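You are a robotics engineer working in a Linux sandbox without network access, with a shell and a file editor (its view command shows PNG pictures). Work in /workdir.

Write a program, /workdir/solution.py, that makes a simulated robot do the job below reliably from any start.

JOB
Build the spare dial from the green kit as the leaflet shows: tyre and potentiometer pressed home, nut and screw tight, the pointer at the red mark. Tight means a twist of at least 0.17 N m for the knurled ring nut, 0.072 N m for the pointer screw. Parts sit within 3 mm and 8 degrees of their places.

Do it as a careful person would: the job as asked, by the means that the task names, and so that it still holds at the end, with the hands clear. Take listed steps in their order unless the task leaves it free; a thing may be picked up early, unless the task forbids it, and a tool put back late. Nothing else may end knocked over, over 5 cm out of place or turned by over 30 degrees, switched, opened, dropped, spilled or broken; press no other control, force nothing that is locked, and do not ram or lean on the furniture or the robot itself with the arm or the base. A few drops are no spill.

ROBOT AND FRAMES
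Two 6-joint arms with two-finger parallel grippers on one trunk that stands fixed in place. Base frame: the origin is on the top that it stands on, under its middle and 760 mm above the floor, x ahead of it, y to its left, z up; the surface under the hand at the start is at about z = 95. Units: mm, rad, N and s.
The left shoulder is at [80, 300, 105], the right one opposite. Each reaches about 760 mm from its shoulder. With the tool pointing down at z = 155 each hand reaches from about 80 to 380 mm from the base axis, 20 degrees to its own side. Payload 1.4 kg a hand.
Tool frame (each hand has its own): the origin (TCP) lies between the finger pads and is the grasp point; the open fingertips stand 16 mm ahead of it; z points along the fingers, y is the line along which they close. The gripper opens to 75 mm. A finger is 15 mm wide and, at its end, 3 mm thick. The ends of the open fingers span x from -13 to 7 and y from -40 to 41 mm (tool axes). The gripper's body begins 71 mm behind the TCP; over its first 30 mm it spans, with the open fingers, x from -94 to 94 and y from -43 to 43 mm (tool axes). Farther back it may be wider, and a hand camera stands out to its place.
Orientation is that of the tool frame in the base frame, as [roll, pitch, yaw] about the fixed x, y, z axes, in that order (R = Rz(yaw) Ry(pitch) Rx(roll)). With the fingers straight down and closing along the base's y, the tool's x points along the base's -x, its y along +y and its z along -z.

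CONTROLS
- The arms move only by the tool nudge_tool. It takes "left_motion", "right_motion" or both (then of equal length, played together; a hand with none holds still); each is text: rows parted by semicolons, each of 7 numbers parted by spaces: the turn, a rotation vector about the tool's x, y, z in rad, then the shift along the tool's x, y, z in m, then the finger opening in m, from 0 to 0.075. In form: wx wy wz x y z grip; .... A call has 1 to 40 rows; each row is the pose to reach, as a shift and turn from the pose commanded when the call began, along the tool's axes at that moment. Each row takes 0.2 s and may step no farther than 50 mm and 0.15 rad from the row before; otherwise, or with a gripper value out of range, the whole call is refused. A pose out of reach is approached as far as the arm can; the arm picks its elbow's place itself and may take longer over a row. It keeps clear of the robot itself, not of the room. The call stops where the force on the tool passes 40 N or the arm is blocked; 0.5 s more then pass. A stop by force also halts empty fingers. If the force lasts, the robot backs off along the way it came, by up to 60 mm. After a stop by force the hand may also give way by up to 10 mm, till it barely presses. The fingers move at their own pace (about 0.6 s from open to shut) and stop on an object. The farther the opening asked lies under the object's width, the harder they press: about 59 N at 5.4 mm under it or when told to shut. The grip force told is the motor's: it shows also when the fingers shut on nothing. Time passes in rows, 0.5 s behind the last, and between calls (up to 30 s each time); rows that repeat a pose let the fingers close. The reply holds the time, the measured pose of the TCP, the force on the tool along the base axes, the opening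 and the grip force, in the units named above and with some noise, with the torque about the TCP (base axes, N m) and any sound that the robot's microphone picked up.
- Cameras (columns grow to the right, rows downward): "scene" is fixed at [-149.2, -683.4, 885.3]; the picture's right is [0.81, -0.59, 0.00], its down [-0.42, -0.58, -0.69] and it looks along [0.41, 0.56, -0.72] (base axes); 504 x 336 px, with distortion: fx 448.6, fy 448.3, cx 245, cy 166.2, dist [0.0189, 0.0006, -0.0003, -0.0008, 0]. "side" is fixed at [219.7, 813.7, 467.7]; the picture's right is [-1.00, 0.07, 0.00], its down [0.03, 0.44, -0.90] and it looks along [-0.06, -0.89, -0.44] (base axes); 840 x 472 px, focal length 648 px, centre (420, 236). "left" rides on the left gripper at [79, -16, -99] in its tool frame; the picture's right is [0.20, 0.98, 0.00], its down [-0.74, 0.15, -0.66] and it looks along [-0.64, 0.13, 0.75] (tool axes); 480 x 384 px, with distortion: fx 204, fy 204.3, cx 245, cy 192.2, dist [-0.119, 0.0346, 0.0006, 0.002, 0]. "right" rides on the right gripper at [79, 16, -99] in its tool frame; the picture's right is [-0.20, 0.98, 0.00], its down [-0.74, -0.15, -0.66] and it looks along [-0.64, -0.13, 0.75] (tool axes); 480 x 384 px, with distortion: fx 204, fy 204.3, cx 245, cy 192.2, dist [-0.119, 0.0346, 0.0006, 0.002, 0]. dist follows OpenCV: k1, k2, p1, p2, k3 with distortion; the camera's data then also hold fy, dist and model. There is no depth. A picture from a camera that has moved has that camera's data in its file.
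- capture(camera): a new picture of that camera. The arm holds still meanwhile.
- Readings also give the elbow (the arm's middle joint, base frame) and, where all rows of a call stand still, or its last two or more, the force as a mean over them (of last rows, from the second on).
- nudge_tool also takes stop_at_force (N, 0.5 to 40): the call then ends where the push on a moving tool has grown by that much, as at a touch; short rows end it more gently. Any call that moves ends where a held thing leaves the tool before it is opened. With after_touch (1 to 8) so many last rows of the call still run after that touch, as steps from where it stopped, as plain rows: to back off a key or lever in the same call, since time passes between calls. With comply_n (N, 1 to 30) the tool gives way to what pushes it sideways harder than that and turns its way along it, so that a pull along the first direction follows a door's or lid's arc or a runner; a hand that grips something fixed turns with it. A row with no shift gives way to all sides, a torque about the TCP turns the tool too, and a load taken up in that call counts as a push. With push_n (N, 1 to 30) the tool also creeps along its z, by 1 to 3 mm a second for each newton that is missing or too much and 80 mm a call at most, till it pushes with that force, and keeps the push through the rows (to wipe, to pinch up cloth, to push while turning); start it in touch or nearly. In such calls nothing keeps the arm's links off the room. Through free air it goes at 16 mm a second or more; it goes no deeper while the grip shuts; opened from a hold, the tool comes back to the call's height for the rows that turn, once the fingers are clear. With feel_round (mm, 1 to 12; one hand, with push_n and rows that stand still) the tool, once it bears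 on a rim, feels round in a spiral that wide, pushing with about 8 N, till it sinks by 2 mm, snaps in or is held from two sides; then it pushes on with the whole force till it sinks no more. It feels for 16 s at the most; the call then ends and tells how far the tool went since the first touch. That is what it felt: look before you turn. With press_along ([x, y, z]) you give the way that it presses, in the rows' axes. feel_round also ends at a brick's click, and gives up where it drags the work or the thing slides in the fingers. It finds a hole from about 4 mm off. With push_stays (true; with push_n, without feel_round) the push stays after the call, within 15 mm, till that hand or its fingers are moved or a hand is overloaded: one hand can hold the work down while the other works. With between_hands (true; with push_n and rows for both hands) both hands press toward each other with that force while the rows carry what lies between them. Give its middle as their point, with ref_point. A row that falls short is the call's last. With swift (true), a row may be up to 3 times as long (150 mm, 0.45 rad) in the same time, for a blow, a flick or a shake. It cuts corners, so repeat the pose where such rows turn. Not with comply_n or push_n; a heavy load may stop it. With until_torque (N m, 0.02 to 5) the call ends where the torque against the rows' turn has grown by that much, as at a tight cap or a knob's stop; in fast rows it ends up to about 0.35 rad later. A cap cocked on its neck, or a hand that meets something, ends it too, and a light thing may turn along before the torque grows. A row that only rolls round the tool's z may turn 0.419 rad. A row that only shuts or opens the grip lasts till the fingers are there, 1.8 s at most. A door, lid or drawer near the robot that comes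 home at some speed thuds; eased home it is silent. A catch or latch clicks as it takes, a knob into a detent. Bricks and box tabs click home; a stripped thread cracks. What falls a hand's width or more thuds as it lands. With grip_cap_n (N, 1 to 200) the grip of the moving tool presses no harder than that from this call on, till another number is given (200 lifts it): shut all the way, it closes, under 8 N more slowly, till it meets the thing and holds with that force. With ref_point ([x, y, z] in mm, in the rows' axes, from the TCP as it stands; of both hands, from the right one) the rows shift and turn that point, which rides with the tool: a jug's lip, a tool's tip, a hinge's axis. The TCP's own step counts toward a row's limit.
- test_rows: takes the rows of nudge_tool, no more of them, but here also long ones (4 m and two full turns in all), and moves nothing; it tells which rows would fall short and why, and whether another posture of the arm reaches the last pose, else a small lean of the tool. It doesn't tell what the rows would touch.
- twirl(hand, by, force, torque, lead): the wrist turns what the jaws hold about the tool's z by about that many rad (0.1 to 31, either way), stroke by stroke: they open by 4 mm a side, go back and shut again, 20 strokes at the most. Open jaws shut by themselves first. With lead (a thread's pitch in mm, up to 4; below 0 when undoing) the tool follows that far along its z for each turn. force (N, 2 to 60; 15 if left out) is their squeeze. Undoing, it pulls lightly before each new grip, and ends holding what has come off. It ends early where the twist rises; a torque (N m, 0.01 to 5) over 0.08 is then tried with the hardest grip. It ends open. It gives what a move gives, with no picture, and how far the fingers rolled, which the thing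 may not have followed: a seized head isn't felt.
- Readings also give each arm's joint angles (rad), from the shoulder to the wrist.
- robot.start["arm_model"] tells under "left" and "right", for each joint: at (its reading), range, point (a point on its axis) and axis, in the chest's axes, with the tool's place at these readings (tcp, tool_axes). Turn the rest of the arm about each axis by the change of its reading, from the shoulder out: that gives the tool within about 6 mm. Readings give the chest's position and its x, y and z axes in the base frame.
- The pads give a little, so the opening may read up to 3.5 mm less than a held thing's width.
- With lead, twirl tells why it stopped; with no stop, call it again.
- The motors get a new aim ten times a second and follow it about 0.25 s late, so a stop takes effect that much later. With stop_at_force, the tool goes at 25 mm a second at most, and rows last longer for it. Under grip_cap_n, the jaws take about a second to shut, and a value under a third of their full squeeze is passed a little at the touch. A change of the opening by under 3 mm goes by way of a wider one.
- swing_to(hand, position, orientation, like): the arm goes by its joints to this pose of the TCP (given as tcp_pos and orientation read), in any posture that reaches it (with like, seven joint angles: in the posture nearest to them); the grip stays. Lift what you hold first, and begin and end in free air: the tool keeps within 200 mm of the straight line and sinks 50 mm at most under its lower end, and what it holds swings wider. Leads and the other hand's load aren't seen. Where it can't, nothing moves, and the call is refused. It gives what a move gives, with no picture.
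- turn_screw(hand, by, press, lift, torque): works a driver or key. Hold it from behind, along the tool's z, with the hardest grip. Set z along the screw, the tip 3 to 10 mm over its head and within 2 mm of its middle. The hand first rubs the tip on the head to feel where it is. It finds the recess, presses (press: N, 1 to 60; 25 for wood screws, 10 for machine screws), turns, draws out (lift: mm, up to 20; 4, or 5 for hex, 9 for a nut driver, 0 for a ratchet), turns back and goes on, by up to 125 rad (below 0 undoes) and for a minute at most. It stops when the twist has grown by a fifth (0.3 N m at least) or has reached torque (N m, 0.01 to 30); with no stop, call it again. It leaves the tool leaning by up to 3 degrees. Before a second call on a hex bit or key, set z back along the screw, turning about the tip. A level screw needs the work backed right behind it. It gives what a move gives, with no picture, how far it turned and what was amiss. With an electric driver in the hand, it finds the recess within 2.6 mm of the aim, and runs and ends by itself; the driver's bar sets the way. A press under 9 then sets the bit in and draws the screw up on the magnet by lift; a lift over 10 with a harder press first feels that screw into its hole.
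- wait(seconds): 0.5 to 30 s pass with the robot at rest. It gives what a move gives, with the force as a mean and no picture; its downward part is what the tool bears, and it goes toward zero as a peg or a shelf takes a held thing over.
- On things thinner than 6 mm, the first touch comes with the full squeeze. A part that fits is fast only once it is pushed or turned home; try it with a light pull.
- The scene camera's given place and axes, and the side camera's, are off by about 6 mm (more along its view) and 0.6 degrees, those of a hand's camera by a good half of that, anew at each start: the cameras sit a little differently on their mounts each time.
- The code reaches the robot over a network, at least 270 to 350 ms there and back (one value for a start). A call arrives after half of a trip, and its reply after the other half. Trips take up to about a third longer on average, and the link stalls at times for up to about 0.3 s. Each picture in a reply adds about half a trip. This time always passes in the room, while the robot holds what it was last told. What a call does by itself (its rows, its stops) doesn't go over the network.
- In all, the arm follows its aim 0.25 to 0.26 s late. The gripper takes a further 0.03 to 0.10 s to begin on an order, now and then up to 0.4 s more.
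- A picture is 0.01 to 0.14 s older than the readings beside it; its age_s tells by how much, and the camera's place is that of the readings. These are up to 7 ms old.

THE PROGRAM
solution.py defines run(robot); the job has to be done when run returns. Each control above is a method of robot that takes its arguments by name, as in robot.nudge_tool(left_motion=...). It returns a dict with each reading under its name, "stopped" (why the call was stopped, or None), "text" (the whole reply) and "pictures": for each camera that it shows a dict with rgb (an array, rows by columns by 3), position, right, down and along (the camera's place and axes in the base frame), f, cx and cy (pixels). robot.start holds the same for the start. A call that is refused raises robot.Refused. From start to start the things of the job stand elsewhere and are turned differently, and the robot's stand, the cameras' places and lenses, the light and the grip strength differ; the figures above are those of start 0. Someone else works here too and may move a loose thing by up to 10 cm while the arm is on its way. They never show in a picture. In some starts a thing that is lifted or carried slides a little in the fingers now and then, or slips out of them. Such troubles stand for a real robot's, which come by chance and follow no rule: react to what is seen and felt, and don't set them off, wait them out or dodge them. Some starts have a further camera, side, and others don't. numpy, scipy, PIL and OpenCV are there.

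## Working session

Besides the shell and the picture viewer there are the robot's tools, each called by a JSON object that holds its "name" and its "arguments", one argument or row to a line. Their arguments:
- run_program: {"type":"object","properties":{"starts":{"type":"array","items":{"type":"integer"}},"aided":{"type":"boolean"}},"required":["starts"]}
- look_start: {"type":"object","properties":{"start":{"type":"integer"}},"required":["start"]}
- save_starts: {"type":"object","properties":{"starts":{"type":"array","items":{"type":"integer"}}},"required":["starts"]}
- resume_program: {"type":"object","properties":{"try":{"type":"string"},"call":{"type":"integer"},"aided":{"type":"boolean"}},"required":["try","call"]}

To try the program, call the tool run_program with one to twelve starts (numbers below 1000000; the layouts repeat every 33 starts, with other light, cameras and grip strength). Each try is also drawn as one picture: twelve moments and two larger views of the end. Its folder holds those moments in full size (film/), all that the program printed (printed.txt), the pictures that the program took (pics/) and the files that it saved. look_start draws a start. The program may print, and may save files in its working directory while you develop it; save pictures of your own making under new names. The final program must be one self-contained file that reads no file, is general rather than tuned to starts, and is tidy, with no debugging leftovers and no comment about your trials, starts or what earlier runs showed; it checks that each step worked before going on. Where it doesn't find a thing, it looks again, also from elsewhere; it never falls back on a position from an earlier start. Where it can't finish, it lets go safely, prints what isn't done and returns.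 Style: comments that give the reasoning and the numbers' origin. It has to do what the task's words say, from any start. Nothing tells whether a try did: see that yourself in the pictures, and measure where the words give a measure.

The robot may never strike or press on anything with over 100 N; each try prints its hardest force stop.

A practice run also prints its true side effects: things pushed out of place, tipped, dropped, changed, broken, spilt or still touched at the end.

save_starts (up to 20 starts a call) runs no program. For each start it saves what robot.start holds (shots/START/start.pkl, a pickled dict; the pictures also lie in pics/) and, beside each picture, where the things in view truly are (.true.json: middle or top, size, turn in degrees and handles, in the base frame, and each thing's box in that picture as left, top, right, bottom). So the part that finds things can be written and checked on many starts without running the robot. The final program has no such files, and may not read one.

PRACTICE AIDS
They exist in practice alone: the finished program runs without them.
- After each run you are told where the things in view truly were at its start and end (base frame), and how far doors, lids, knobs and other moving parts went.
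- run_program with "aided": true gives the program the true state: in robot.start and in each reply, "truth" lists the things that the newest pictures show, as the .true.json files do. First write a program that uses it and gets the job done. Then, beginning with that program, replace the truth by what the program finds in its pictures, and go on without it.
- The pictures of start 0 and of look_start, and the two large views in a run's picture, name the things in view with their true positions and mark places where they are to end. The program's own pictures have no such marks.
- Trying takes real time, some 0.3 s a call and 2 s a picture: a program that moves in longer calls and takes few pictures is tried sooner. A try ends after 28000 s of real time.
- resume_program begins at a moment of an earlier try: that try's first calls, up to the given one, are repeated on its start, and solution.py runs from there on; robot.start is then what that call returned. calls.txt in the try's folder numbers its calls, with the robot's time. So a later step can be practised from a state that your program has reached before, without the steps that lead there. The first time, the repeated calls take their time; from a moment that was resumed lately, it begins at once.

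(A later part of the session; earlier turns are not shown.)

```bash
cd /workdir; cat src/e_see.py
```

```text
# ---------------------------------------------------------------------------- seeing the parts

COLOURS = ['yellow', 'blue', 'red', 'green', 'dark', 'white']
# The board as the backdrop of the parts, set a little low so that it never hides their lower rims.
BACKDROP = Part('board', [box(*BOARD, 0, BOARD_TOP - 3, 'green')] + FITTINGS[1:], T=np.eye(4))
# The nest's corners and the printed words, which are no bigger than the smallest parts.
PATCHES = Part('patches', [box(*sorted(sx * np.array(xs)), *sorted(sy * np.array(ys)), 11, 17)
                           for sx, sy in product((-1, 1), (-1, 1))
                           for xs, ys in (((22, 49), (45, 54)), ((40, 49), (27, 54)))]
               + [box(*np.ravel([P.min(0) - 1, P.max(0) + 1], 'F')[:4], 11, 13) for P in WORD_POINTS],
               T=np.eye(4))
FAR = 420       # mm from the camera; beyond, a nut has too few pixels to be told from a pointer


def tints(c):
    """How much of each of the COLOURS a pixel has, so scaled that a step of 1 is beyond doubt."""
    R, G, B = np.moveaxis(c, -1, 0)
    total = R + G + B + 15
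    light = np.log(total)
    return np.stack([(R + G - 2 * B) / total / 0.1, (B - G) / total / 0.05, (R - G) / total / 0.04,
                     (G - R) / total / 0.05, -light / 0.2, light / 0.08], -1)


def colour_cast(view):
    """The tints of grey in this picture: nearly all that is not green in it is grey."""
    c = view.img[::6, ::6].reshape(-1, 3)
    return np.median(tints(c[greenness(c) <= np.percentile(greenness(c), 40)]), 0)


def first_hits(eye, P, part, T, others):
    """For rays from eye through P, in the frame of the part at T: at which multiple of its length
    each first meets a solid, and that solid's colour as a row of flags."""
    scene = [(solid, np.eye(4)) for solid in part.solids]
    for other in others:
        A = inv(other.T) @ T
        scene += [(solid, A) for solid in other.solids]
    hits = np.array([s.entry(apply(A, eye), (P - eye) @ A[:3, :3].T) for s, A in scene])
    hits[hits < 0] = np.inf
    palette = np.array([[solid.colour == c for c in COLOURS] for solid, _ in scene], float)
    return hits.min(0), palette[hits.argmin(0)] * np.isfinite(hits.min(0))[:, None]


class Outline:
    """The edges of a part at the pose T that a view shows, with the colours due on their sides."""

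    def __init__(self, view, part, T, others=()):
        eye = apply(inv(T), view.T[:3, 3])
        px = norm(eye) / view.f[0]                      # the size of a pixel there, in mm
        P, D = joined([piece for solid in part.solids for piece in solid.edges(eye, 2.5 * px)])
        side = np.cross(P - eye, D)
        side *= 0.7 * px / (norm(side)[:, None] + 1e-9)
        first, colours = first_hits(eye, np.vstack([P, P - side, P + side]), part, T, others)
        _, before, behind = colours.reshape(3, len(P), -1)
        uv, n = across(view, apply(T, P), D @ T[:3, :3].T)
        clear = first[:len(P)] > 1 - 0.4 / norm(eye)    # nothing lies before the edge
        k = clear & view.shows(uv - n) & view.shows(uv + n)
        self.view, self.P, self.D, self.due = view, P[k], D[k], (before - behind)[k]
        if part.bare:
            self.due[self.due[:, 3] != 0, 4] = 0    # it may glare, and the green tells enough
        self.due /= np.maximum(np.abs(self.due).sum(1, keepdims=True), 1)
        self.coloured = self.due.any(1)
        self.in_sight = k.sum() / max(clear.sum(), 0.3 * len(P))

    def pixels(self, T):
        return across(self.view, apply(T, self.P), self.D @ T[:3, :3].T)

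    def agrees(self, before, behind):
        """For colours of shape (edge points, any, 3): whether they step as they should."""
        step = ((tints(before) - tints(behind)) * self.due[:, None]).sum(-1)
        return ~self.coloured[:, None] | (step > 1)

    def marks(self, T, reach):
        """Edge points, and the pixels and normals of the edges found next to them."""
        uv, n = self.pixels(T)
        offset, strength = find_edges(self.view, uv, n, reach, self.agrees)
        uv = uv + offset[:, None] * n
        k = (strength > 0) & self.view.shows(uv)
        return self.P[k], uv[k], n[k]

    def scores(self, T, shifts):
        """How well the picture bears the outline out when that is shifted by so many px: 0 to 1."""
        uv, n = self.pixels(T)
        before, behind = (self.view.colours((uv + 1.3 * s * n)[:, None] + shifts) for s in (-1, 1))
        strength = norm(before - behind) / (norm(before + behind) / 2 + 25)
        weight = np.where(self.coloured, 1, 0.4)
        return weight @ (np.minimum(strength / 0.15, 1) * self.agrees(before, behind)) / weight.sum()


def fit_part(views, part, T, cov, others=(), reaches=(3, 2), start=None):
    """The part's pose from its edges and a prior, and the share of its edges that were found."""
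    outlines = []

    def measure(T, reach):
        outlines[:] = [o for o in (Outline(v, part, T, others) for v in views) if len(o.P)]
        marks = [(o.view, *o.marks(T, reach)) for o in outlines]

        def errors(T):
            return np.concatenate([[]] + [((view.project(apply(T, P)) - uv) * n).sum(1)
                                          for view, P, uv, n in marks])
        return errors, 0.9

    T, _, errors = fit_pose(T, cov, measure, reaches, start)
    return T, (np.abs(errors) < 0.8).sum() / max(sum(len(o.P) for o in outlines), 20)


def slide_search(view, part, guesses, span, others=()):
    """The guesses, each slid level by up to span mm to where it fits best; the best first."""
    found = []
    for T in guesses:
        outline = Outline(view, part, T, others)
        if outline.in_sight > 0.4 and len(outline.P) > 10:
            middle = apply(T, outline.P.mean(0))
            step = 1.4 * norm(middle - view.T[:3, 3]) / view.f[0]
            r = np.arange(-(span // step), span // step + 1) * step
            ways = np.array([(x, y, 0) for x in r for y in r if np.hypot(x, y) <= span])
            scores = outline.scores(T, view.project(middle + ways) - view.project(middle))
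            found.append((scores.max(), shifted(T, ways[scores.argmax()])))
    return [T for _, T in sorted(found, key=lambda f: -f[0])]


def contrast(found, covered, heights):
    """How clearly, up to 1, the covered pixels stand out from the plain surfaces behind them, which
    their heights tell apart. Steel mirrors the room: it may be dark or glaring, but is never green."""
    odd = np.full(len(found), np.nan)
    for height in np.unique(heights):
        k = heights == height
        if (k & ~covered).sum() >= 20:
            usual = np.median(found[k & ~covered], 0)
            change = (found[k] - usual)
            # On the green a shadow changes the light but not the hue.
            change = -change[:, 3] / usual[3] if usual[3] > 1.5 else norm(change[:, [0, 4]]) / 2
            change = np.clip(1.6 * change - 0.3, 0, 1)
            if change[~covered[k]].mean() < 0.4:
                odd[k] = change
    inside, outside = (odd[np.isfinite(odd) & side] for side in (covered, ~covered))
    if len(inside) < max(10, 0.3 * covered.sum()):
        return 0.0
    return max(inside.mean() - 2 * outside.mean(), 0)


def likeness(view, part, T, others=()):
    """How well the part's colours lie where the pose T has them, and not round it: up to 1."""
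    eye, hull = apply(inv(T), view.T[:3, 3]), part.hull
    middle = (hull.min(0) + hull.max(0)) / 2
    axes = view.T[:3, :2].T @ T[:3, :3]                 # the picture's, in the part's frame
    ray = (middle - eye) / norm(middle - eye)
    axes = np.linalg.qr((axes - np.outer(axes @ ray, ray)).T)[0].T
    extent = (hull - middle) @ axes.T
    grid = np.meshgrid(*np.linspace(extent.min(0) - 6, extent.max(0) + 6, 40).T)
    P = middle + np.reshape(grid, (2, -1)).T @ axes
    uv = view.project(apply(T, P))
    k = view.shows(uv, 0)
    if k.sum() < 300:
        return 0.0
    depth, due = first_hits(eye, P[k], part, T, others)
    found = tints(view.colours(uv[k][None])[0]) - colour_cast(view)
    # On the dial, or sunk in its post, it has too little of a plain surface round it.
    if part.bare and norm(T[:2, 3]) > 5 and not (part.sunk and part.kept_at(T)):
        behind = first_hits(eye, P[k], Part('', []), T, [*others, PATCHES])[0]
        heights = apply(T, eye + (P[k] - eye) * np.minimum(behind, 9)[:, None])[:, 2]
        return contrast(found, depth < behind, np.round(np.maximum(heights, 0)))
    found[:, :2] = np.clip(found[:, :2] - 0.8, 0, 1.5)  # yellow and blue are there or not
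    own = [i for i in (0, 1) if part.coloured(COLOURS[i])]
    own = own or [i for i in (3, 4, 5) if (i == 3 or part.coloured(COLOURS[i])) and due[:, i].std() > 0.1]
    fits = [np.mean((due[:, i] - due[:, i].mean()) * found[:, i])
            / (due[:, i].std() * found[:, i].std() + 1e-3) for i in own]
    if part.name == 'screwdriver' and not stands(T):     # the handle alone looks alike end for end
        shank, grip = Part('shank', part.solids[:3], bare=True), Part('handle', part.solids[3:], T=T)
        fits += [likeness(view, shank, T, [*others, grip])] * len(fits)
    return max(np.mean(fits or 0.6), 0)


def turned_by_red(views, part, T, others=()):
    """T turned about the part's axis to where its red mark or copper tab shows, and whether it was
    seen. Where the mark is hidden, it counts that it shows nowhere else."""
    mark = part.coloured('red')[0]
    P = np.array([(*p, mark.z1) for p in mark.outline])
    P = np.vstack([(2 * P + P.mean(0)) / 3, (P + np.roll(P, 1, 0) + P.mean(0)) / 3])
    turns = np.arange(0, 360, 2) * DEG
    P = np.vstack([P @ rot(EZ * turn).T for turn in turns])
    plain = Part(part.name, [solid for solid in part.solids if solid is not mark])
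    votes = np.full(len(turns), 1e-3)
    for view in views:
        uv = view.project(apply(T, P))
        seen = view.shows(uv) & (first_hits(apply(inv(T), view.T[:3, 3]), P, plain, T, others)[0] > 1)
        if seen.any():
            c = tints(view.colours(uv[None])[0])
            red = np.minimum(c[:, 2], c[:, 2] + 1 - 0.6 * c[:, 0])      # brass is not red
            red = red - max(np.percentile(red[seen], 70), colour_cast(view)[2])
            votes += (seen * np.clip(red - 0.4, -0.2, 2)).reshape(len(turns), -1).mean(1)
    peak = np.maximum(votes - 0.6 * votes.max(), 0) * (np.cos(turns - turns[votes.argmax()]) > 0.7)
    best = np.angle(peak @ np.exp(1j * turns) + 1e-9 * np.exp(1j * turns[votes.argmax()]))
    return T @ upright((0, 0, 0), best), votes.max()


def stands(T):
    return tilt_of(T) < 6 * DEG


def rested(part, T):
    """T raised or lowered until the part rests on the bench or the board."""
    rims = [np.linspace((*a, z), (*b, z), 5) for solid in part.solids for z in (solid.z0, solid.z1)
            for a, b in zip(solid.outline, np.roll(solid.outline, 1, 0))]
    P = apply(T, np.vstack(rims + [(0, 0, 0)]))
    return shifted(T, EZ * (floor_under(P) - P[:, 2]).max())


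def postures(part, fallen):
    """The ways in which a part may lie: upright, or else propped on an edge or on its side."""
    yaws = np.arange(0, 360, 20)
    if not fallen:      # screw and driver do not stand on their tips
        return [rot(EZ * yaw * DEG) for yaw in (yaws if part.flats else [0]) if not part.sunk]
    leans = {'pointer': [(tilt, roll) for tilt in (20, 40) for roll in range(0, 360, 45)]
             + [(90, 0), (90, 90), (90, 270), (180, 0)],
             'potentiometer': [(90, 45), (90, 135)], 'screw': [(76, 0)],
             'screwdriver': [(tilt, 11.7) for tilt in (45, 65, 85, 105)]}.get(part.name, [(15, 0)])
    return [rot(EZ * yaw * DEG) @ rot(EX * tilt * DEG) @ rot(EZ * roll * DEG)
            for yaw in yaws for tilt, roll in leans]


def odd_spots(view, part, others):
    """Pixels where something stands out from bench or board that no known thing explains."""
    known = copy.copy(view)
    known.hidden = view.hidden.copy()
    for other in [*others] + [PATCHES] * part.bare:
        for solid in other.solids[other is BACKDROP:]:
            hide(known, apply(other.T, Part('', [solid]).hull), margin=1)
    for stretch in zip(RED_LEAD, RED_LEAD[1:]):
        hide(known, stretch, margin=4)
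    cell = 2.0
    grid = np.stack(np.broadcast_arrays(np.arange(-230, 160, cell)[:, None],
                                        np.arange(-400, 380, cell), BOARD_TOP), -1)
    uv = view.project(grid)
    c = view.colours(uv)
    odd = tints(c) - tints(cv2.medianBlur(c.astype(np.uint8), 51).astype(np.float32))
    odd = np.clip((odd[..., 0] if part.coloured('yellow') else norm(odd[..., 3:5])) - 0.8, 0, 3)
    shown = known.shows(uv)
    if part.bare:       # on the board any speck that is not green; the bench has more of its own
        rim, green = box(*BOARD, 0, 0).sideways(grid[..., :2]), tints(c)[..., 3]
        usual = np.median(green[(rim < 0) & view.shows(uv)])
        odd = np.where(rim < 0, np.clip(usual - green - 1, 0, 3), 0.2 * odd) * (np.abs(rim - 4) > 7)
    odd = cv2.GaussianBlur((odd * shown).astype(np.float32), (0, 0), np.ptp(part.hull[:, 0]) / 3 / cell)
    peaks = np.argwhere((odd == cv2.dilate(odd, np.ones((13, 13)))) & (odd > 0.15))
    peaks = [(i, j) for i, j in peaks if norm(grid[i, j] - view.T[:3, 3]) < FAR]
    return [uv[p] for p in sorted(peaks, key=lambda p: -odd[p])[:5]]


def refit(views, part, T, others, slack=4):
    """Fits a loose part from near T. Returns how well the newest view bears it out, up to 1, and
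    the pose. One that stands is kept level and placed by the newest picture alone, so that the
    hand meets it as its own camera sees it."""
    if stands(T):
        cov = spread((slack, slack, 0.2), (0.1, 0.1, 15 if part.flats else 0.1))
        T, share = fit_part(views[-1:], part, upright(T[:3, 3], yaw_of(T)), cov, others)
    else:       # washer and screw show too little to tell their height and tilt
        cov = spread((2, 2, 0.3), (2, 2, 20)) if part.bare else spread(3, 8)
        T, share = fit_part(views, part, T, cov, others, (4, 3, 2))
    return np.sqrt(share * likeness(views[-1], part, T, others)), T


def borne_out(views, part, T, others):
    """How well all these views bear out the pose T. The whole part from nearby counts the most,
    and a glimpse of its corner, which many poses match, is not enough."""
    weights = [Outline(view, part, T, others).in_sight ** 2
               * min(1, 250 / norm(view.T[:3, 3] - T[:3, 3])) ** 3 for view in views]
    weights, qualities = np.array([(w, refit([view], part, T, others, 2)[0] if w > 0.01 else 0)
                                   for w, view in zip(weights, views)]).T
    mean = weights @ qualities / (weights.sum() + 0.03)
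    # Many a speck passes for washer or screw from one side, but hardly from two.
    return min(mean, np.sort([0, *qualities])[-2]) if part.bare else mean


def search(view, part, others, fallen):
    """The best match of a part anywhere on the bench in this view, given as by refit."""
    middle = (0, 0, HANDLE) if part.name == 'screwdriver' else part.hull.mean(0)    # what stands out
    best, turns = (0, None), postures(part, fallen)
    for uv in odd_spots(view, part, others) if turns else ():
        guesses = []
        for R in turns:
            T = pose(view.on_plane(uv, BOARD_TOP), R)
            for _ in range(2):
                at = apply(rested(part, T), middle)
                T = shifted(T, (view.on_plane(uv, at[2]) - at) * (1, 1, 0))
            guesses.append(rested(part, T))
        span = 8 + 0.3 * np.ptp(part.hull[:, 0])
        guesses = slide_search(view, part, guesses, span, others)[:24]
        for T in sorted(guesses, key=lambda T: -likeness(view, part, T, others))[:5 if fallen else 2]:
            for _ in range(2):
                quality, T = refit([view], part, rested(part, T), others)
            if quality > best[0] and -4 < T[2, 3] - rested(part, T)[2, 3] < 7:     # the nest is 5 high
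                best = (quality, T)
    return best


def pivoting(hold, point, axis, degrees):
    """The covariance of a pose that may turn by so much about an axis through one of its points."""
    way = np.r_[np.cross(axis, hold[:3, 3] - apply(hold, point)), axis]
    return np.outer(way, way) * (degrees * DEG) ** 2


def see_hold(view, part, hold):
    """The pose of a held part in the tool's frame, which is the view's.

    A part slides down by its weight or pivots between the pads. The fit is good to 1 mm and so is
    the pose known from gripping, so only a clear change counts. Washer and screw show too little.
    The driver rocks on the bulge of its handle, and stands out far enough for a fit to 0.3 mm."""
    if part.name in ('washer', 'screw'):
        return hold
    driver = part.name == 'screwdriver'
    middle = (0, 0, HANDLE + 6) if driver else part.grasp_point
    cov = spread((0.15, 0.15, 3), 0.2) + pivoting(hold, middle, EY, 4)
    if driver:
        cov += spread((1.5, 0.3, 0), (0, 0, 3)) + pivoting(hold, middle, EX, 2)
    fits = [fit_part([view], part, hold, cov, (), (6, 4, 3, 2)[1 - driver:], shifted(hold, z * EZ))
            for z in (0, 4, 8)]
    if driver and max(share for _, share in fits) < 0.5:        # its handle is long enough to slide far
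        fits += [fit_part([view], part, start, cov, (), (6, 4, 3, 2))
                 for start in (shifted(hold, z * EZ) for z in range(12, 50, 4))]
    T, share = max(fits, key=lambda fit: fit[1] + 0.08 * (fit is fits[0]))
    slide, turn = (apply(T, middle) - apply(hold, middle))[2], norm(between(hold, T)[3:])
    if share < 0.45 or not driver and slide < 2.2 and turn < 3.5 * DEG:
        return hold
    return T if driver else shifted(T, -min(slide, 0) * EZ)
```

```bash
cd /workdir; cat src/f_cell.py src/g_find.py
```

```text
# ---------------------------------------------------------------------------- room to move

# What stands round the board, in the kit's frame; triangulated from hand-camera pictures.
FLOOR = [box(-400, 600, -900, 325, -50, 0), box(*BOARD, 0, BOARD_TOP)]
FURNITURE = [box(-12, 330, -1100, -299, 78, 96), Round(18, 0, 80, at=(12, -325)),   # shelf, its leg
             box(5, 330, -1100, -400, 96, 125),                     # switch and wiring on the shelf
             box(130, 240, -370, -295, 96, 215),                    # battery
             box(200, 700, 400, 900, -200, 260)]                    # cabinet
FURNITURE += [box(130 + 0.78 * z, 400, -145, 275, z, z + 20) for z in range(0, 300, 20)]   # leaflet
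SHELF = Part('shelf', FURNITURE[:2], T=np.eye(4))
RED_LEAD = np.vstack([line(a, b, 10, 0)[0] for a, b in (
    ((23, -400, 105), (28, -292, 98)), ((28, -292, 98), (64, -271, 89)),
    ((64, -271, 89), (112, -251, 107)), ((112, -251, 107), (140, -258, 160)),
    ((140, -258, 160), (150, -300, 205)))])

# The hand as balls (x, y, z, radius): one finger, with y from half the opening, and the rest.
FINGER_BALLS = np.array([(x, y, z, r) for xs, y, z, r in (
    ((5, 0, -5), 1.4, 14, 1.8), ((5, -2, -10), 2, 8, 2.6), ((4, -6, -16), 2.8, 0, 3.4),
    ((3, -10, -24), 3.8, -11, 4.6), ((0, -18, -37), 8, -30, 9), ((-4, -30, -58), 12, -52, 13))
    for x in xs])
BODY_BALLS = np.array([(x, y, -86, 20) for x in (-75, -45, -15) for y in (-34, 0, 34)]
                      + [(30, 0, -112, 20), (-44, 0, -130, 36), (*WRIST, 48)])


def balls_of(hand, q, opening, load=True):
    """The arm at the readings q as balls in the kit's frame: the hand's, then the links'."""
    T = hand.true_pose(q)
    read, points, axes = hand.chain.forward(q)
    fingers = [(FINGER_BALLS + (0, opening / 2, 0, 0)) * (1, sign, 1, 1) for sign in (-1, 1)]
    own = np.vstack(fingers + [BODY_BALLS, (*hand.lens[:3, 3], 22)])
    own[:, :3] = apply(T, own[:, :3])
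    if hand.held and load:
        P = apply(T @ hand.hold, hand.held.hull)
        own = np.vstack([own, np.c_[P, np.zeros(len(P))]])
    links = np.vstack([np.linspace(points[0] - (0, 0, 30), points[1], 2),      # base
                       np.linspace(points[1], points[2], 7)[1:],               # upper arm
                       np.linspace(points[2], points[3], 7)[1:], points[4]])   # forearm, wrist motor
    links = np.vstack([apply(hand.base, links[:8]), apply(T @ inv(read), links[8:])])
    return own, np.c_[links, np.full(len(links), 42.0)]


def gap(a, b):
    """The least distance between two sets of balls."""
    return (norm(a[:, None, :3] - b[:, :3]) - a[:, 3:] - b[:, 3]).min()


class Cell:
    """Both arms and what they must keep clear of."""

    def __init__(self, robot, kit):
        self.robot = robot
        self.hands = [Hand(robot, side, kit) for side in ('left', 'right')]
        self.parts = kit_parts()            # those not yet mounted, and the driver
        self.named = {part.name: part for part in self.parts}
        self.dial = Part('dial', list(FOOT), T=np.eye(4))
        self.mast = [Round(50, 0, 700, at=inv(kit)[:2, 3])]     # the robot's own camera mast
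        for part in self.parts:
            part.T = part.stand and upright(part.stand)

    def other(self, hand):
        return self.hands[hand is self.hands[0]]

    def things(self, *but):
        return [part for part in self.parts + [self.dial] if part.T is not None and part not in but]

    def clearance(self, P, but=()):
        """How far the points P are from the kit's fittings and parts. A lost one may still be there."""
        places = [(part, part.last if part.T is None else part.T) for part in self.parts + [self.dial]]
        return np.min([distance(FITTINGS, P)] + [distance(part.solids, apply(inv(T), P))
                                                 for part, T in places if T is not None and part not in but], 0)

    def room(self, hand, qs, opening, but=(), alone=False):
        """For each of the readings qs: the gaps to small things, to the bench and to the rest.

        alone leaves out the hand's load, and all of the other arm but its base."""
        arms = [balls_of(hand, q, opening, not alone) for q in qs]
        balls = np.array([np.vstack([own, links[8:]]) for own, links in arms])
        P, radius = balls[..., :3], balls[..., 3]
        large = np.minimum(distance(FURNITURE + self.mast, P),
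                           norm(P[..., None, :] - RED_LEAD).min(-1) - 4)
        large = (large - radius).min(1)
        other = self.other(hand)
        others = np.vstack(balls_of(other, other.q, other.width))
        for i, (own, links) in enumerate(arms):
            large[i] = min(large[i], gap(own, links[:6]),
                           gap(balls[i], others[-15:-13] if alone else others) - 15)
        floor = distance(FLOOR, P) - radius - 8 * (radius > 10)     # only the fingers may come close
        return np.c_[(self.clearance(P, but) - radius).min(1), floor.min(1), large]

    def rate(self, hand, T, way, opening, but=()):
        """How well the hand can come to the pose T from way (a vector) off: 0 for not at all, to 1."""
        q = hand.reading_for(T)
        off = None if q is None else hand.reading_for(hand.eased(shifted(T, way)), q)
        if off is None:
            return 0.0
        small, floor, large = self.room(hand, [q, (q + off) / 2, off], opening, but, True).min(0)
        leeway = min(hand.chain.leeway(q), hand.chain.leeway(off) + 0.05)
        # Full marks from 8 mm to small things, 24 mm to furniture and 0.25 rad to the joints' ends.
        return np.clip([(small - 0.5) / 7.5, (large - 6) / 18, (leeway - 0.03) / 0.22, 99 * floor],
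                       0, 1).prod()

    def route(self, hand, goal, opening, wanted):
        """Joint readings to pass through on the way to goal with the wanted room; or None."""
        ends = self.room(hand, [hand.q, goal], opening)

        def free(a, b):
            qs = joint_steps(hand, a, b, 12)
            tips = np.array([hand.true_pose(q)[:3, 3] for q in [hand.q, goal] + qs])
            # Next to its ends the way may be as tight as they are.
            near = ends - 2 + 0.15 * norm(tips[2:, None] - tips[:2])[..., None]
            return (self.room(hand, qs, opening) >= np.minimum(wanted, near.min(1))).all()

        if free(hand.q, goal):
            return [goal]
        leave, come = ([q for q in self.exits(hand, end) if free(end, q)] for end in (hand.q, goal))
        length = lambda *way: np.abs(np.diff([hand.q, *way, goal], axis=0)).max(1).sum()
        for a, b in sorted(((a, b) for a in leave for b in come), key=lambda ab: length(*ab))[:60]:
            if free(a, b):
                return [a, b, goal]
        # Else by way of a place on the robot's side of the board, where the air is free.
        detours = [hand.reading_for(pointing_down((x, y, z), heading_of(hand.true_pose(q)), pitch * DEG))
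                   for q in ((hand.q + goal) / 2, goal) for z, pitch in ((130, 0), (180, 20))
                   for x in (-30, -100) for y in range(-420, 421, 70)]
        for via in sorted((q for q in detours if q is not None), key=length)[:40]:
            a = next((a for a in leave if free(a, via)), None)
            b = next((b for b in come if a is not None and free(via, b)), None)
            if b is not None:
                return [a, via, b, goal]
        return None

    def exits(self, hand, q):
        """Readings over the pose of q, behind it, and toward the dial, where nothing hangs over."""
        T = hand.true_pose(q)
        out, ways = level(hand.bearing(T[:3, 3])), []
        # The wrist's range ends at a height of 160 mm unless the tool leans outward.
        for z, back, lean in ((75, 0, 0), (105, 0, 0), (135, 0, 0), (135, 50, 0), (165, 10, 15),
                              (195, 30, 25)):
            if z > T[2, 3] + 10:
                ways.append(np.r_[(z - T[2, 3]) * EZ - back * out, np.cross(out, EZ) * lean * DEG])
        inward = -level(np.arctan2(T[1, 3], T[0, 3]))
        if norm(T[:2, 3]) > 180 or T[2, 2] > -np.cos(15 * DEG):
            ways += [np.r_[way, 0, 0, 0] for way in (-50 * T[:3, 2], 50 * inward, 70 * inward + 30 * EZ,
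                                                     50 * (EZ - out), 50 * (EZ - T[:3, 2]))]
        found = [hand.reading_for(moved(T, way), q) for way in ways]
        return [q] + [other for other in found if other is not None]

    def travel(self, hand, T, opening=OPEN):
        """Takes the hand to the true pose T round all obstacles, and empty fingers to opening."""
        goal = hand.reading_for(hand.eased(T))
        if goal is None:
            raise Trouble(f'the {hand.side} hand cannot reach a place')
        opening = hand.opening if hand.held else opening
        width = hand.width if hand.held else max(hand.width, opening)
        # A finger's breadth of room if it can be had, else what the arm needs at the least.
        way = self.route(hand, goal, width, (14, 14, 18)) or self.route(hand, goal, width, (6, 8, 10))
        if way is None:
            raise Trouble(f'the {hand.side} hand finds no free way')
        aims, at = [], hand.q
        for q in way:
            if q is not at:
                aims += [hand.chain.forward(s)[0] for s in joint_steps(hand, at, q, 38)]
                aims.append(aims[-1])       # lest the arm, which trails, cut the corner
                at = q
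        aims.pop()
        # The fingers change late, when nothing that they have let go of is between them any more.
        openings = [hand.opening] * (len(aims) - 4) + [opening] * min(4, len(aims))
        for k in range(0, len(aims), 40):
            if hand.send(aims[k:k + 40], openings[k:k + 40]):
                raise Trouble(f'the {hand.side} hand was stopped on its way')
        hand.trim()

    def park(self, hand):
        """Takes the hand out to its own side, where it is in nobody's way or light."""
        side = 1 if hand.side == 'left' else -1
        T = pointing_down(hand.shoulder * (1, 1, 0) + (140, side * 170, 150), side * 50 * DEG)
        if norm(hand.tool[:3, 3] - T[:3, 3]) > 40:
            self.travel(hand, T)

    def make_way(self, hand):
        """Parks the other hand, so that this one has the board to itself."""
        self.park(self.other(hand))


def joint_steps(hand, a, b, step):
    """Readings from a to b, so close that the tool goes about step mm, or 0.125 rad, at most."""
    poses = [hand.chain.forward(q)[0] for q in np.linspace(a, b, 5)]
    ways = np.array([between(A, B) for A, B in zip(poses, poses[1:])])
    count = int(4 * max(norm(ways[:, :3]).max() / step, norm(ways[:, 3:]).max() / 0.125)) + 1
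    return list(np.linspace(a, b, count + 1)[1:])


# ---------------------------------------------------------------------------- looking round

# Tool poses (place, heading, pitch) whose pictures together show the board and the bench round it.
SURVEY = [((-60, -190, 175), 40, 10), ((-20, -140, 110), 60, 0),
          ((20, 100, 185), -20, 15), ((0, 40, 130), -30, 0)]
# Plain shapes first: what is found no longer misleads the search for the rest.
LOOSE = ['tyre', 'nut', 'potentiometer', 'pointer']


class Scout(Cell):
    """Keeps track of where the parts are."""

    def __init__(self, robot, kit):
        super().__init__(robot, kit)
        self.view = None        # the newest picture

    def look(self, hand):
        """A picture in which the board is found, and with it the hand's true pose."""
        self.view = hand.look()
        if not self.view.located:
            hand.doubt()
            self.view = hand.look()
        return self.view

    def look_from(self, hand, T):
        """The view from the tool pose T; None if the hand cannot get there."""
        if hand.held or self.rate(hand, T, 0 * EZ, OPEN) == 0:
            return None
        try:
            self.make_way(hand)
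            self.travel(hand, T)
        except Trouble as trouble:
            print(f'{trouble}; looking from elsewhere')
            return None
        return self.look(hand)

    def acquaint(self, hand):
        """Until it has seen the board an arm may be 30 mm off, so it first does that in free air."""
        for y, turn in ((150, 0), (110, 40), (190, -40), (60, 0)):
            if hand.sightings < 2:
                place = np.array([-40, np.clip(hand.shoulder[1], -y, y), 140])
                self.look_from(hand, pointing_down(place, hand.bearing(place) + turn * DEG))

    def nearer_first(self, p):
        return sorted(self.hands, key=lambda hand: norm(hand.shoulder[:2] - p[:2]))

    def survey_views(self):
        for place, heading, pitch in SURVEY:
            for hand in self.nearer_first(np.array(place)):
                view = self.look_from(hand, pointing_down(place, heading * DEG, pitch * DEG))
                if view is not None:
                    yield view
                    break

    def views_round(self, p):
        """Pictures of the place p from three sides, then of the whole bench, then of its rim."""
        rim = [(x, y) for x in (-110, 60) for y in (-240, -80, 80, 240)]
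        places = [p] + sorted(np.array(rim, float), key=lambda other: norm(other - p[:2]))
        for place in places:
            for turn in (0, 70, -70) if place is p else (0,):
                for hand, (back, z) in product(self.nearer_first(place),
                                               ((-10, 105), (30, 135), (-20, 135), (80, 135))):
                    heading = hand.bearing(place) + turn * DEG
                    T = pointing_down((*place[:2], z) - back * level(heading), heading)
                    view = self.look_from(hand, T)
                    if view is not None:
                        yield view
                        break
            if place is p:
                yield from self.survey_views()

    def backdrop(self, part):
        return [BACKDROP, SHELF] + self.things(part)

    def confirm(self, part, view):
        """Refines the part's pose from the view, or finds it gone. A view that cannot tell leaves it.

        Right under the hand the board need not show: there it counts where the part is to the hand."""
        others = self.backdrop(part)
        near = norm(view.T[:3, 3] - part.T[:3, 3]) < 300
        placed = view.located or norm(view.tool[:3, 3] - apply(part.T, part.grasp_point)) < part.clear + 25
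        if not (near and placed and Outline(view, part, part.T, others).in_sight > 0.45):
            return False
        views, T = part.views[-3:] + (view,), part.T
        if part.kept_at(T) and abs(T[2, 3] - part.stand[2]) < 4:
            quality, T = refit(views, part, upright(part.stand, yaw_of(T)), others, slack=0.7)
            if part.name == 'screw':    # a few pixels only: the fingers tell better whether it is there
                quality = max(quality, part.proof)
        else:
            turns = np.array([0, -12, 12, -24, 24] if part.flats and stands(T) else [0]) * DEG
            guesses = slide_search(view, part, [T @ upright(0, turn) for turn in turns], 8, others)
            quality, T = max((refit(views, part, guess, others) for guess in [T] + guesses[:2]),
                             key=lambda found: found[0])
        if quality < part.proof:
            part.lose()
            return False
        part.T, part.views = T, views
        return True

    def search(self, part, views, earlier=()):
        """Takes the best match of the part in these views for its pose, if they and the earlier
        ones bear it out."""
        others, best = self.backdrop(part), (part.proof, None, None)
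        views = [view for view in views if view.located]
        witnesses = [view for view in earlier if view.located] + views
        for fallen in (False, True):
            for view in views:
                found = [search(view, part, others, fallen)]
                # The screw's post looks much the same when it is empty.
                if part.stand and not fallen and (part.name != 'screw' or part.kept_at(part.last)):
                    found.append(refit([view], part, upright(part.stand), others, slack=0.7))
                # With more freedom a fallen posture matches a little better by chance.
                best = max([best] + [(borne_out(witnesses, part, T, others) - 0.04 * fallen, T, view)
                                     for quality, T in found if quality > part.proof],
                           key=lambda match: match[0])
            # A part across the board's rim may be propped on it and yet pass for a level one.
            if best[1] is not None and best[0] > part.proof + 0.1 and not on_rim(part, best[1]):
                break
        if best[1] is not None:
            part.T, part.views = best[1], (best[2],)
            for view in witnesses:
                if view is not best[2] and likeness(view, part, part.T, others) > min(part.proof, 0.5):
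                    part.views = (view,) + part.views

    def orient(self, part):
        """Turns a part with a red mark as its pictures show. Tells whether they leave no doubt."""
        if not part.coloured('red') or not stands(part.T):
            return True
        T, votes = turned_by_red(part.views, part, part.T, self.backdrop(part))
        if part.flats:          # the flats tell the turn more finely, but for a quarter
            off = wrap(yaw_of(part.T) - yaw_of(T), 90 * DEG)
            T = T @ upright(0, off if abs(off) < 25 * DEG else 0)
        part.T = T
        return votes > 0.3

    def find(self, part):
        """Looks from one place after another until the part is seen, and how it is turned."""
        if part.T is None and self.view is not None:
            self.search(part, [self.view])
        if part.T is not None and self.orient(part):
            return
        place = part.last if part.T is None else part.T
        earlier = []
        for view in self.views_round(np.zeros(3) if place is None else place[:3, 3]):
            if part.T is not None:
                self.confirm(part, view)
            if part.T is None:
                self.search(part, [view], earlier[-3:] if part.bare else ())
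            earlier.append(view)
            if part.T is not None and (self.orient(part) or len(earlier) > 2):
                return
        raise Trouble(f'the {part.name} is nowhere to be seen')

    def survey(self):
        """Lifts both hands from where they start, and finds the parts that lie about."""
        for hand in self.hands:
            # Up, back and leaning outward: the hands start over the leaflet and the wiring.
            T = hand.tool
            out = level(hand.bearing(T[:3, 3]))
            back = min(100, norm(T[:2, 3] - hand.shoulder[:2]) - 200)
            T = moved(T, np.r_[35 * EZ - back * out, np.cross(out, EZ) * 10 * DEG])
            if hand.reading_for(T, hand.q) is not None:
                hand.go(T)
        views = list(self.survey_views())
        for part in sorted((p for p in self.parts if not p.stand), key=lambda p: LOOSE.index(p.name)):
            self.search(part, views)
        self.view = None


def on_rim(part, T):
    """Whether some of the part lies over the board and some beside it, or nearly so."""
    outside = box(*BOARD, 0, 0).sideways(apply(T, part.hull)[:, :2])
    return outside.min() < 6 and outside.max() > -6
```

```bash
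cd /workdir; cat src/h_handle.py
```

```text
# ---------------------------------------------------------------------------- taking and placing

FAIR = 0.04     # the least rating of a grasp that is taken without a second try at it


def straight_grasps(part):
    """Tool poses in the part's frame that have the fingers along its axis."""
    return [pointing_down((0, 0, part.tips + TIP), heading * DEG)
            for heading in part.flats or range(0, 360, 15)]


def gripped(part, tool):
    """The part's pose in the tool's frame once the pads have squared and centred it."""
    hold = inv(tool) @ part.T
    heading = np.arctan2(-hold[1, 0], hold[1, 1])       # of the pads, about the part's axis
    if part.flats:
        heading = min(np.array(part.flats) * DEG, key=lambda flat: abs(wrap(flat - heading)))
    normal = hold[:3, :3] @ level(heading + np.pi / 2)
    axis = np.cross(normal, EY)
    R = rot(axis * np.arctan2(norm(axis), normal[1]) / (norm(axis) + 1e-9)) @ hold[:3, :3]
    return pose(apply(hold, part.grasp_point) * (1, 0, 1) - R @ part.grasp_point, R)


def off_the_floor(part, T):
    """The tool pose T, drawn back until the open fingers just clear bench and board."""
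    tips = np.array([(x, y * (part.opening / 2 + d), TIP) for x in (-7.5, 7.5) for y in (-1, 1)
                     for d in (-part.opening / 4, 3)])
    P = apply(T, tips)
    return T @ pose((0, 0, min(0, (P[:, 2] - floor_under(P)).min() / -T[2, 2])))


def any_grasps(part):
    """Tool poses that hold the part somehow, each with marks up to 1, the best first.

    Leaning by more than 36 degrees, the gripper's body or its camera would meet the bench."""
    lying = 45 * DEG < tilt_of(part.T) < 135 * DEG
    point = apply(part.T, (0, 0, part.waist) if lying and part.waist else part.grasp_point)
    bite = np.clip(part.width / 3, BITE, 9) if lying else BITE
    sides = level(np.array(part.flats or range(0, 180, 5)) * DEG) @ part.T[:3, :3].T
    x, y, _ = sides[np.abs(sides[:, 2]).argmin()]       # the pads meet this side squarely
    found = []
    for heading, pitch, roll, aside in product(np.arctan2(y, x) + np.arange(0, 360, 15) * DEG,
                                               (0, 12, -12, 24, -24, 36, -36), (0, 15, -15),
                                               (-4, 0, 4) if part.name == 'screw' else (0,)):
        T = pointing_down(point, heading, pitch * DEG) @ pose(R=rot(EX * roll * DEG))
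        T = T @ pose((aside, 0, bite - TIP))
        raised = off_the_floor(part, T)
        # Shutting turns the part by this much; rolling on its side costs it nothing.
        turn = turn_of(part.T[:3, :3].T @ (T @ gripped(part, T))[:3, :3])
        askew = norm(turn * (1, 1, part.T[2, 2])) / DEG
        left = bite - norm(raised[:3, 3] - T[:3, 3])
        if askew < 20 and left > (1.5 if lying else -1):
            found.append(((1 - askew / 25) * (1 - abs(pitch) / 120 - abs(roll) / 50), raised))
    return sorted(found, key=lambda grasp: -grasp[0])


def tipped(hold, degrees):
    """The turn of an upright part by so much that takes the hand that holds it toward upright."""
    axis = np.cross(hold[2, :3], -EZ)
    return pose(R=rot(axis / (norm(axis) + 1e-9) * degrees * DEG))


def settled(part, T):
    """The pose in which a part comes to rest that is let go at T."""
    if tilt_of(T) > 35 * DEG:
        return rested(part, T)
    return upright(part.stand if part.kept_at(T) else (*T[:2, 3], BOARD_TOP), yaw_of(T))


def good_enough(options):
    """The first of these (marks, pose) with marks over a half, or else the best."""
    best = (0, None)
    for option in options:
        best = max(best, option, key=lambda option: option[0])
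        if best[0] > 0.5:
            break
    return best


def holds_straight(hand):
    """Pushing and turning work only with the fingers about along the part's axis, and well on it."""
    return hand.hold[2, 2] < -np.cos(12 * DEG) and hand.hold[2, 3] < hand.held.tips + TIP + 16


def turns_of(part, T):
    """The poses at T that will do: one for a keyed part, any turn for the others."""
    return [T @ upright(0, yaw * DEG) for yaw in ([0] if part.keyed else range(0, 360, 15))]


class Handler(Scout):
    """Takes parts, turns them in its grip by way of the board, and puts them down."""

    def __init__(self, robot, kit):
        super().__init__(robot, kit)
        self.failed = []        # the grasps (hand, tool pose) tried since something was last taken

    def rate_pick(self, hand, part, T):
        again = sum(other is hand and norm(between(T, tried) / (15, 15, 15, 0.4, 0.4, 0.4)) < 1
                    for other, tried in self.failed)
        return self.rate(hand, T, -part.clear * T[:3, 2], part.opening) * 0.2 ** again

    def rate_put(self, hand, part, hold, goal):
        T = goal @ inv(hold)
        if norm(goal[:2, 3]) < 5:
            if part.name == 'screwdriver':      # only the nearer arm stays upright over the screw
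                return float(hand is self.nearer_first(np.zeros(2))[0])
            return self.rate(hand, T, (part.entry + 10 - goal[2, 3]) * EZ, part.opening, (part, self.dial))
        # The camera should look down on the board, and to find a hole it has to.
        sunk = part.sunk * part.kept_at(goal)
        sight = np.clip(-2 * (T @ hand.lens)[2, 2], 0.3 * (sunk == 0), 1) ** 2
        T = shifted(T, 0.4 * sunk * EZ)         # the last of the way into a holder it may slide
        return sight and sight * (0.6 - 0.4 * T[2, 2]) * self.rate(hand, T, (0.6 * sunk + 15) * EZ,
                                                                   part.opening, (part,))

    def home_of(self, part):
        """Where on the dial the part is to be brought."""
        return self.dial.T @ upright((0, 0, part.home))

    def direct_grasp(self, part):
        """The best (marks, hand, tool pose) that takes the part to the dial in one go."""
        best = (0, None, None)
        for hand in self.hands:
            grasps = straight_grasps(part)
            tools = [off_the_floor(part, part.T @ G) for G in grasps]
            picks = [self.rate_pick(hand, part, T) for T in tools]
            if max(picks) == 0:
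                continue
            puts = [self.rate_put(hand, part, inv(G), self.home_of(part)) for G in grasps]
            for T, pick, put in zip(tools, picks, puts):
                # The camera sees most of the board when it looks along it, toward the middle.
                sight = np.cos(heading_of(T) - np.arctan2(-T[1, 3], 150 - T[0, 3]))
                marks = pick * (put if part.keyed else max(puts)) * (0.85 + 0.15 * sight)
                if marks > best[0]:
                    best = (marks, hand, T)
        return best

    def free_spots(self, part, hand):
        """Places on the board with room for the part and the fingers, the handiest first."""
        spots = np.array([(x, y, BOARD_TOP) for x in range(-45, 86, 20) for y in range(-210, 211, 20)])
        radius = max(norm(part.hull[:, :2]).max(), 0.35 * part.hull[:, 2].max())
        spots = spots[self.clearance(spots + 8 * EZ, [part]) > radius + 16]
        spots = spots[box(*BOARD, 0, 0).sideways(spots[:, :2]) < -radius - 3]
        # The arm is most at ease some 300 mm from its shoulder, and the way should be short.
        effort = np.abs(norm((spots - hand.shoulder)[:, :2]) - 300) + 0.3 * norm(spots)
        return spots[np.argsort(effort)][::3][:6]

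    def upright_places(self, part, hand, hold):
        """Poses (marks, pose) in which the hand can let the part go so that it ends upright.

        Screw and driver stand only where the kit keeps them. The others are squat, and tip onto
        their base from up to 25 degrees, which spares the hand as much of its lean."""
        if part.name in ('screw', 'screwdriver'):
            goals = [(1, upright(part.stand, yaw * DEG)) for yaw in range(0, 360, 15)]
        else:
            lean = np.arccos(-hold[2, 2]) / DEG
            tilt = 0 if lean < 30 else min(lean - 30, 25)
            goals = [(1 - tilt / 50, rested(part, upright(spot, yaw * DEG) @ tipped(hold, tilt)))
                     for spot in self.free_spots(part, hand) for yaw in range(0, 360, 15)]
        for worth, goal in goals:
            marks = worth * self.rate_put(hand, part, hold, goal)
            if marks > 0:
                yield marks, goal

    def lying_places(self, part, hand, hold):
        """Likewise for a part that cannot be stood up at once: it is laid on its side with its base
        away from the shoulder, since that way the hand can lean the most when it takes it again."""
        tilt = max(85, np.arccos(-hold[2, 2]) / DEG - 33)       # from over 125 it would fall on its top
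        for spot, yaw in product(self.free_spots(part, hand), range(0, 360 * (tilt < 125), 15)):
            R = rot(EZ * yaw * DEG) @ tipped(hold, tilt)[:3, :3]
            goal = rested(part, pose(spot - R @ part.hull.mean(0), R))
            outward = -R[:, 2] @ level(hand.bearing(spot))
            if outward > 0.3 and self.clearance(apply(goal, part.hull), [part]).min() > 10:
                marks = outward * self.rate_put(hand, part, hold, goal)
                if marks > 0:
                    yield marks, goal

    def plan(self, part):
        """The hand and the tool pose with which to take the part."""
        best = self.direct_grasp(part) if stands(part.T) else (0, None, None)
        if best[0] >= FAIR:
            return best[1:]
        options = [(marks * self.rate_pick(hand, part, T), hand, T)
                   for marks, T in any_grasps(part) for hand in self.hands]
        options = sorted((o for o in options if o[0] > 0), key=lambda option: -option[0])[:60]
        for places in (self.upright_places, self.lying_places):
            for pick, hand, T in options:
                if pick > 4 * best[0]:      # what goes by way of the board is worth half as much
                    put = good_enough(places(part, hand, gripped(part, T)))[0]
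                    best = max(best, (pick * put / 2, hand, T), key=lambda option: option[0])
            if best[0] > 0:
                return best[1:]
        raise Trouble(f'no hand can take the {part.name} where it lies')

    def hover(self, part):
        """Brings a hand over the part and sees it there. Returns the hand and its grasp on it."""
        for _ in range(6):
            for other in self.parts:
                if other.T is None or other is part and part.views:
                    self.find(other)
            hand, T = self.plan(part)
            before, grasp = part.T, inv(part.T) @ T
            self.failed.append((hand, T))
            self.acquaint(hand)
            self.make_way(hand)
            self.travel(hand, T @ pose((0, 0, -part.clear)), part.opening)
            view = self.look(hand)
            for other in self.parts:        # someone may have moved any of them meanwhile
                if other is not part and not other.stand:
                    self.confirm(other, view)
            if not self.confirm(part, view):
                part.lose()
                continue
            oriented, change = self.orient(part), between(before, part.T)
            if oriented and norm(change[:3]) < 6 and norm(change[3:]) < 10 * DEG:
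                return hand, grasp
            self.failed.pop()
        raise Trouble(f'the {part.name} is never found where it was seen')

    def see_between_fingers(self, hand, part):
        """A last look places hand and part anew, so that its errors cancel between them."""
        before = hand.tool
        view = self.look(hand)
        guess = shifted(part.T, between(before, hand.tool)[:3] * (1, 1, 0))
        quality, T = refit(part.views[-2:] + (view,), part, guess, self.backdrop(part), 1)
        if quality > part.proof and norm(between(guess, T)[:3]) < 4:
            part.T = T

    def take(self, part):
        """Picks the part up and returns the hand that holds it."""
        hand, grasp = self.hover(part)
        tool = lambda back: off_the_floor(part, part.T @ grasp) @ pose((0, 0, -back))
        hand.go(hand.eased(tool(16)))
        self.confirm(part, self.look(hand))
        if part.T is None:
            raise Trouble(f'the {part.name} is gone from under the hand')
        hand.settle(tool(14), 1.2)
        if hand.go(tool(1), speed=4, stop_at_force=8) and norm(between(hand.tool, tool(0))[:3]) > 4:
            raise Trouble(f'the fingers have met something on the way to the {part.name}')
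        self.see_between_fingers(hand, part)
        hand.settle(tool(0))
        if part.bare and not part.kept_at(part.T):      # so low that the tips must be on the ground
            hand.go(tool(-6), speed=2, stop_at_force=3)
        hand.grip(0)
        # Across the corners a square is up to 1.41 times as wide.
        if not 0.8 * part.width < hand.width < part.width * (1.5 if part.flats else 1.1) + 1.5:
            hand.grip(part.opening)
            part.lose()
            raise Trouble(f'the fingers have missed the {part.name}')
        hand.held, hand.hold = part, gripped(part, hand.tool)
        if part.name == 'screwdriver' and holds_straight(hand) and hand.width > part.width + 2:
            hand.hold = hand.hold @ upright(0, 90 * DEG)    # its wider sides, which look much the same
        part.first = part.T if part.first is None else part.first
        part.T, part.views, part.last, self.failed = None, (), None, []
        # Back the way it came: far enough to clear the posts and the driver's holder.
        hand.back_off(-hand.tool[:3, 2] * max(28, part.sunk + 12))
        self.look(hand)
        if part.kept_at(hand.load) and hand.load[2, 3] < part.stand[2] + part.sunk + 2:
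            part.T = settled(part, hand.load)
            self.let_go(hand)
            raise Trouble(f'the {part.name} has slid back into its holder')
        return hand

    def best_goal(self, hand, T):
        """The best (marks, pose) for the held part among those at T that will do."""
        def marks(goal):
            turn = abs(wrap(heading_of(goal @ inv(hand.hold)) - hand.bearing(T[:3, 3])))
            return self.rate_put(hand, hand.held, hand.hold, goal) * (1 - 0.1 * turn)
        return max(((marks(goal), goal) for goal in turns_of(hand.held, T)), key=lambda g: g[0])

    def holder(self, part):
        return next((hand for hand in self.hands if hand.held is part), None)

    def bring(self, part):
        """Gets the part into a hand that can take it to the dial. Returns the hand and the goal."""
        hand = self.holder(part)
        for _ in range(4):
            hand = hand or self.take(part)
            marks, goal = self.best_goal(hand, self.home_of(part))
            if marks > 0 and holds_straight(hand):
                return hand, goal
            self.stand_up(hand)
            hand = None
        raise Trouble(f'the {part.name} cannot be held the right way')

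    def stand_up(self, hand):
        """Puts the held part down upright, where and so turned that it is easily taken to the dial."""
        part = hand.held

        def onward(put, goal):
            part.T = settled(part, goal)
            marks, part.T = self.direct_grasp(part)[0], None
            return put * max(marks, 1e-3), goal

        places = sorted(self.upright_places(part, hand, hand.hold), key=lambda place: -round(place[0], 1))
        goal = good_enough(onward(*place) for place in places[:40])[1]
        goal = good_enough(self.lying_places(part, hand, hand.hold))[1] if goal is None else goal
        if goal is None:
            raise Trouble(f'there is no place to put the {part.name} down')
        self.put_down(hand, goal)

    def put_down(self, hand, goal):
        part = hand.held
        at = lambda z: shifted(goal, (z - goal[2, 3]) * EZ)
        sunk = part.sunk * part.kept_at(goal)
        self.align(hand, at, goal[2, 3] + sunk + 6)
        self.feed(hand, at, goal[2, 3], 0.55 * sunk or 7)
        part.T = settled(part, hand.load)
        self.let_go(hand)
        self.confirm(part, self.look(hand))

    def align(self, hand, at, height):
        """Carries the held part to the pose at(height), which pictures on the way may correct."""
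        self.make_way(hand)
        self.travel(hand, at(height + 6) @ inv(hand.hold))
        for within in (1.0, 0.5):
            self.aim_load(hand, at, height, within)

    def aim_load(self, hand, at, height, within):
        self.see_dial(self.look(hand))
        hand.settle(at(height) @ inv(hand.hold), within, point=hand.hold[:3, 3])

    def lower(self, hand, T, force):
        """The load toward the pose T at 10 mm a second, until it bears with this force."""
        hand.go(T @ inv(hand.hold), speed=2, stop_at_force=force)

    def feed(self, hand, at, bottom, within):
        """Lowers the held part along at(z) until it bears within so many mm of the height bottom.

        The parts have 0.5 mm of play and the arm lands to 1 mm, so one often bears on a rim. Then it
        feels round there and aims anew by turns; the force grows, in case friction stopped it."""
        for attempt in range(8):
            self.lower(hand, at(bottom - 14), 4 + attempt / 2)
            height = hand.load[2, 3]
            # What keeps bearing a little high has rather slid in the fingers.
            if height < bottom + within or attempt > 2 and height < min(bottom + 7, hand.held.entry - 2):
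                return
            if attempt % 2 == 0:
                hand.circle()
            else:
                hand.go(at(height + 5) @ inv(hand.hold), speed=3)
                # The pads centre a part between them, but it may sit off along them: try both ways.
                hand.hold = shifted(hand.hold, {3: 2.5, 5: -5, 7: 2.5}.get(attempt, 0) * EX)
                self.aim_load(hand, at, height + 3, 0.4)
        hand.back_off(max(hand.held.entry + 8 - height, 15) * EZ)
        raise Trouble(f'the {hand.held.name} does not go down into its place')

    def let_go(self, hand):
        part, hand.held = hand.held, None
        part.last = hand.load
        hand.grip(part.opening)
        hand.back_off(part.clear * (EZ if -hand.tool[2, 2] > np.cos(15 * DEG) else -hand.tool[:3, 2]))

    def see_dial(self, view):
        """The foot has 1 mm of play in its nest, and each push may shift it."""
        if view.located and norm(view.tool[:2, 3]) < 40:
            T, share = fit_part([view], self.dial, np.eye(4), spread((1, 1, 0.01), (0.01, 0.01, 1)),
                                [BACKDROP], start=self.dial.T)
            if share > 0.4:
                self.dial.T = T
```

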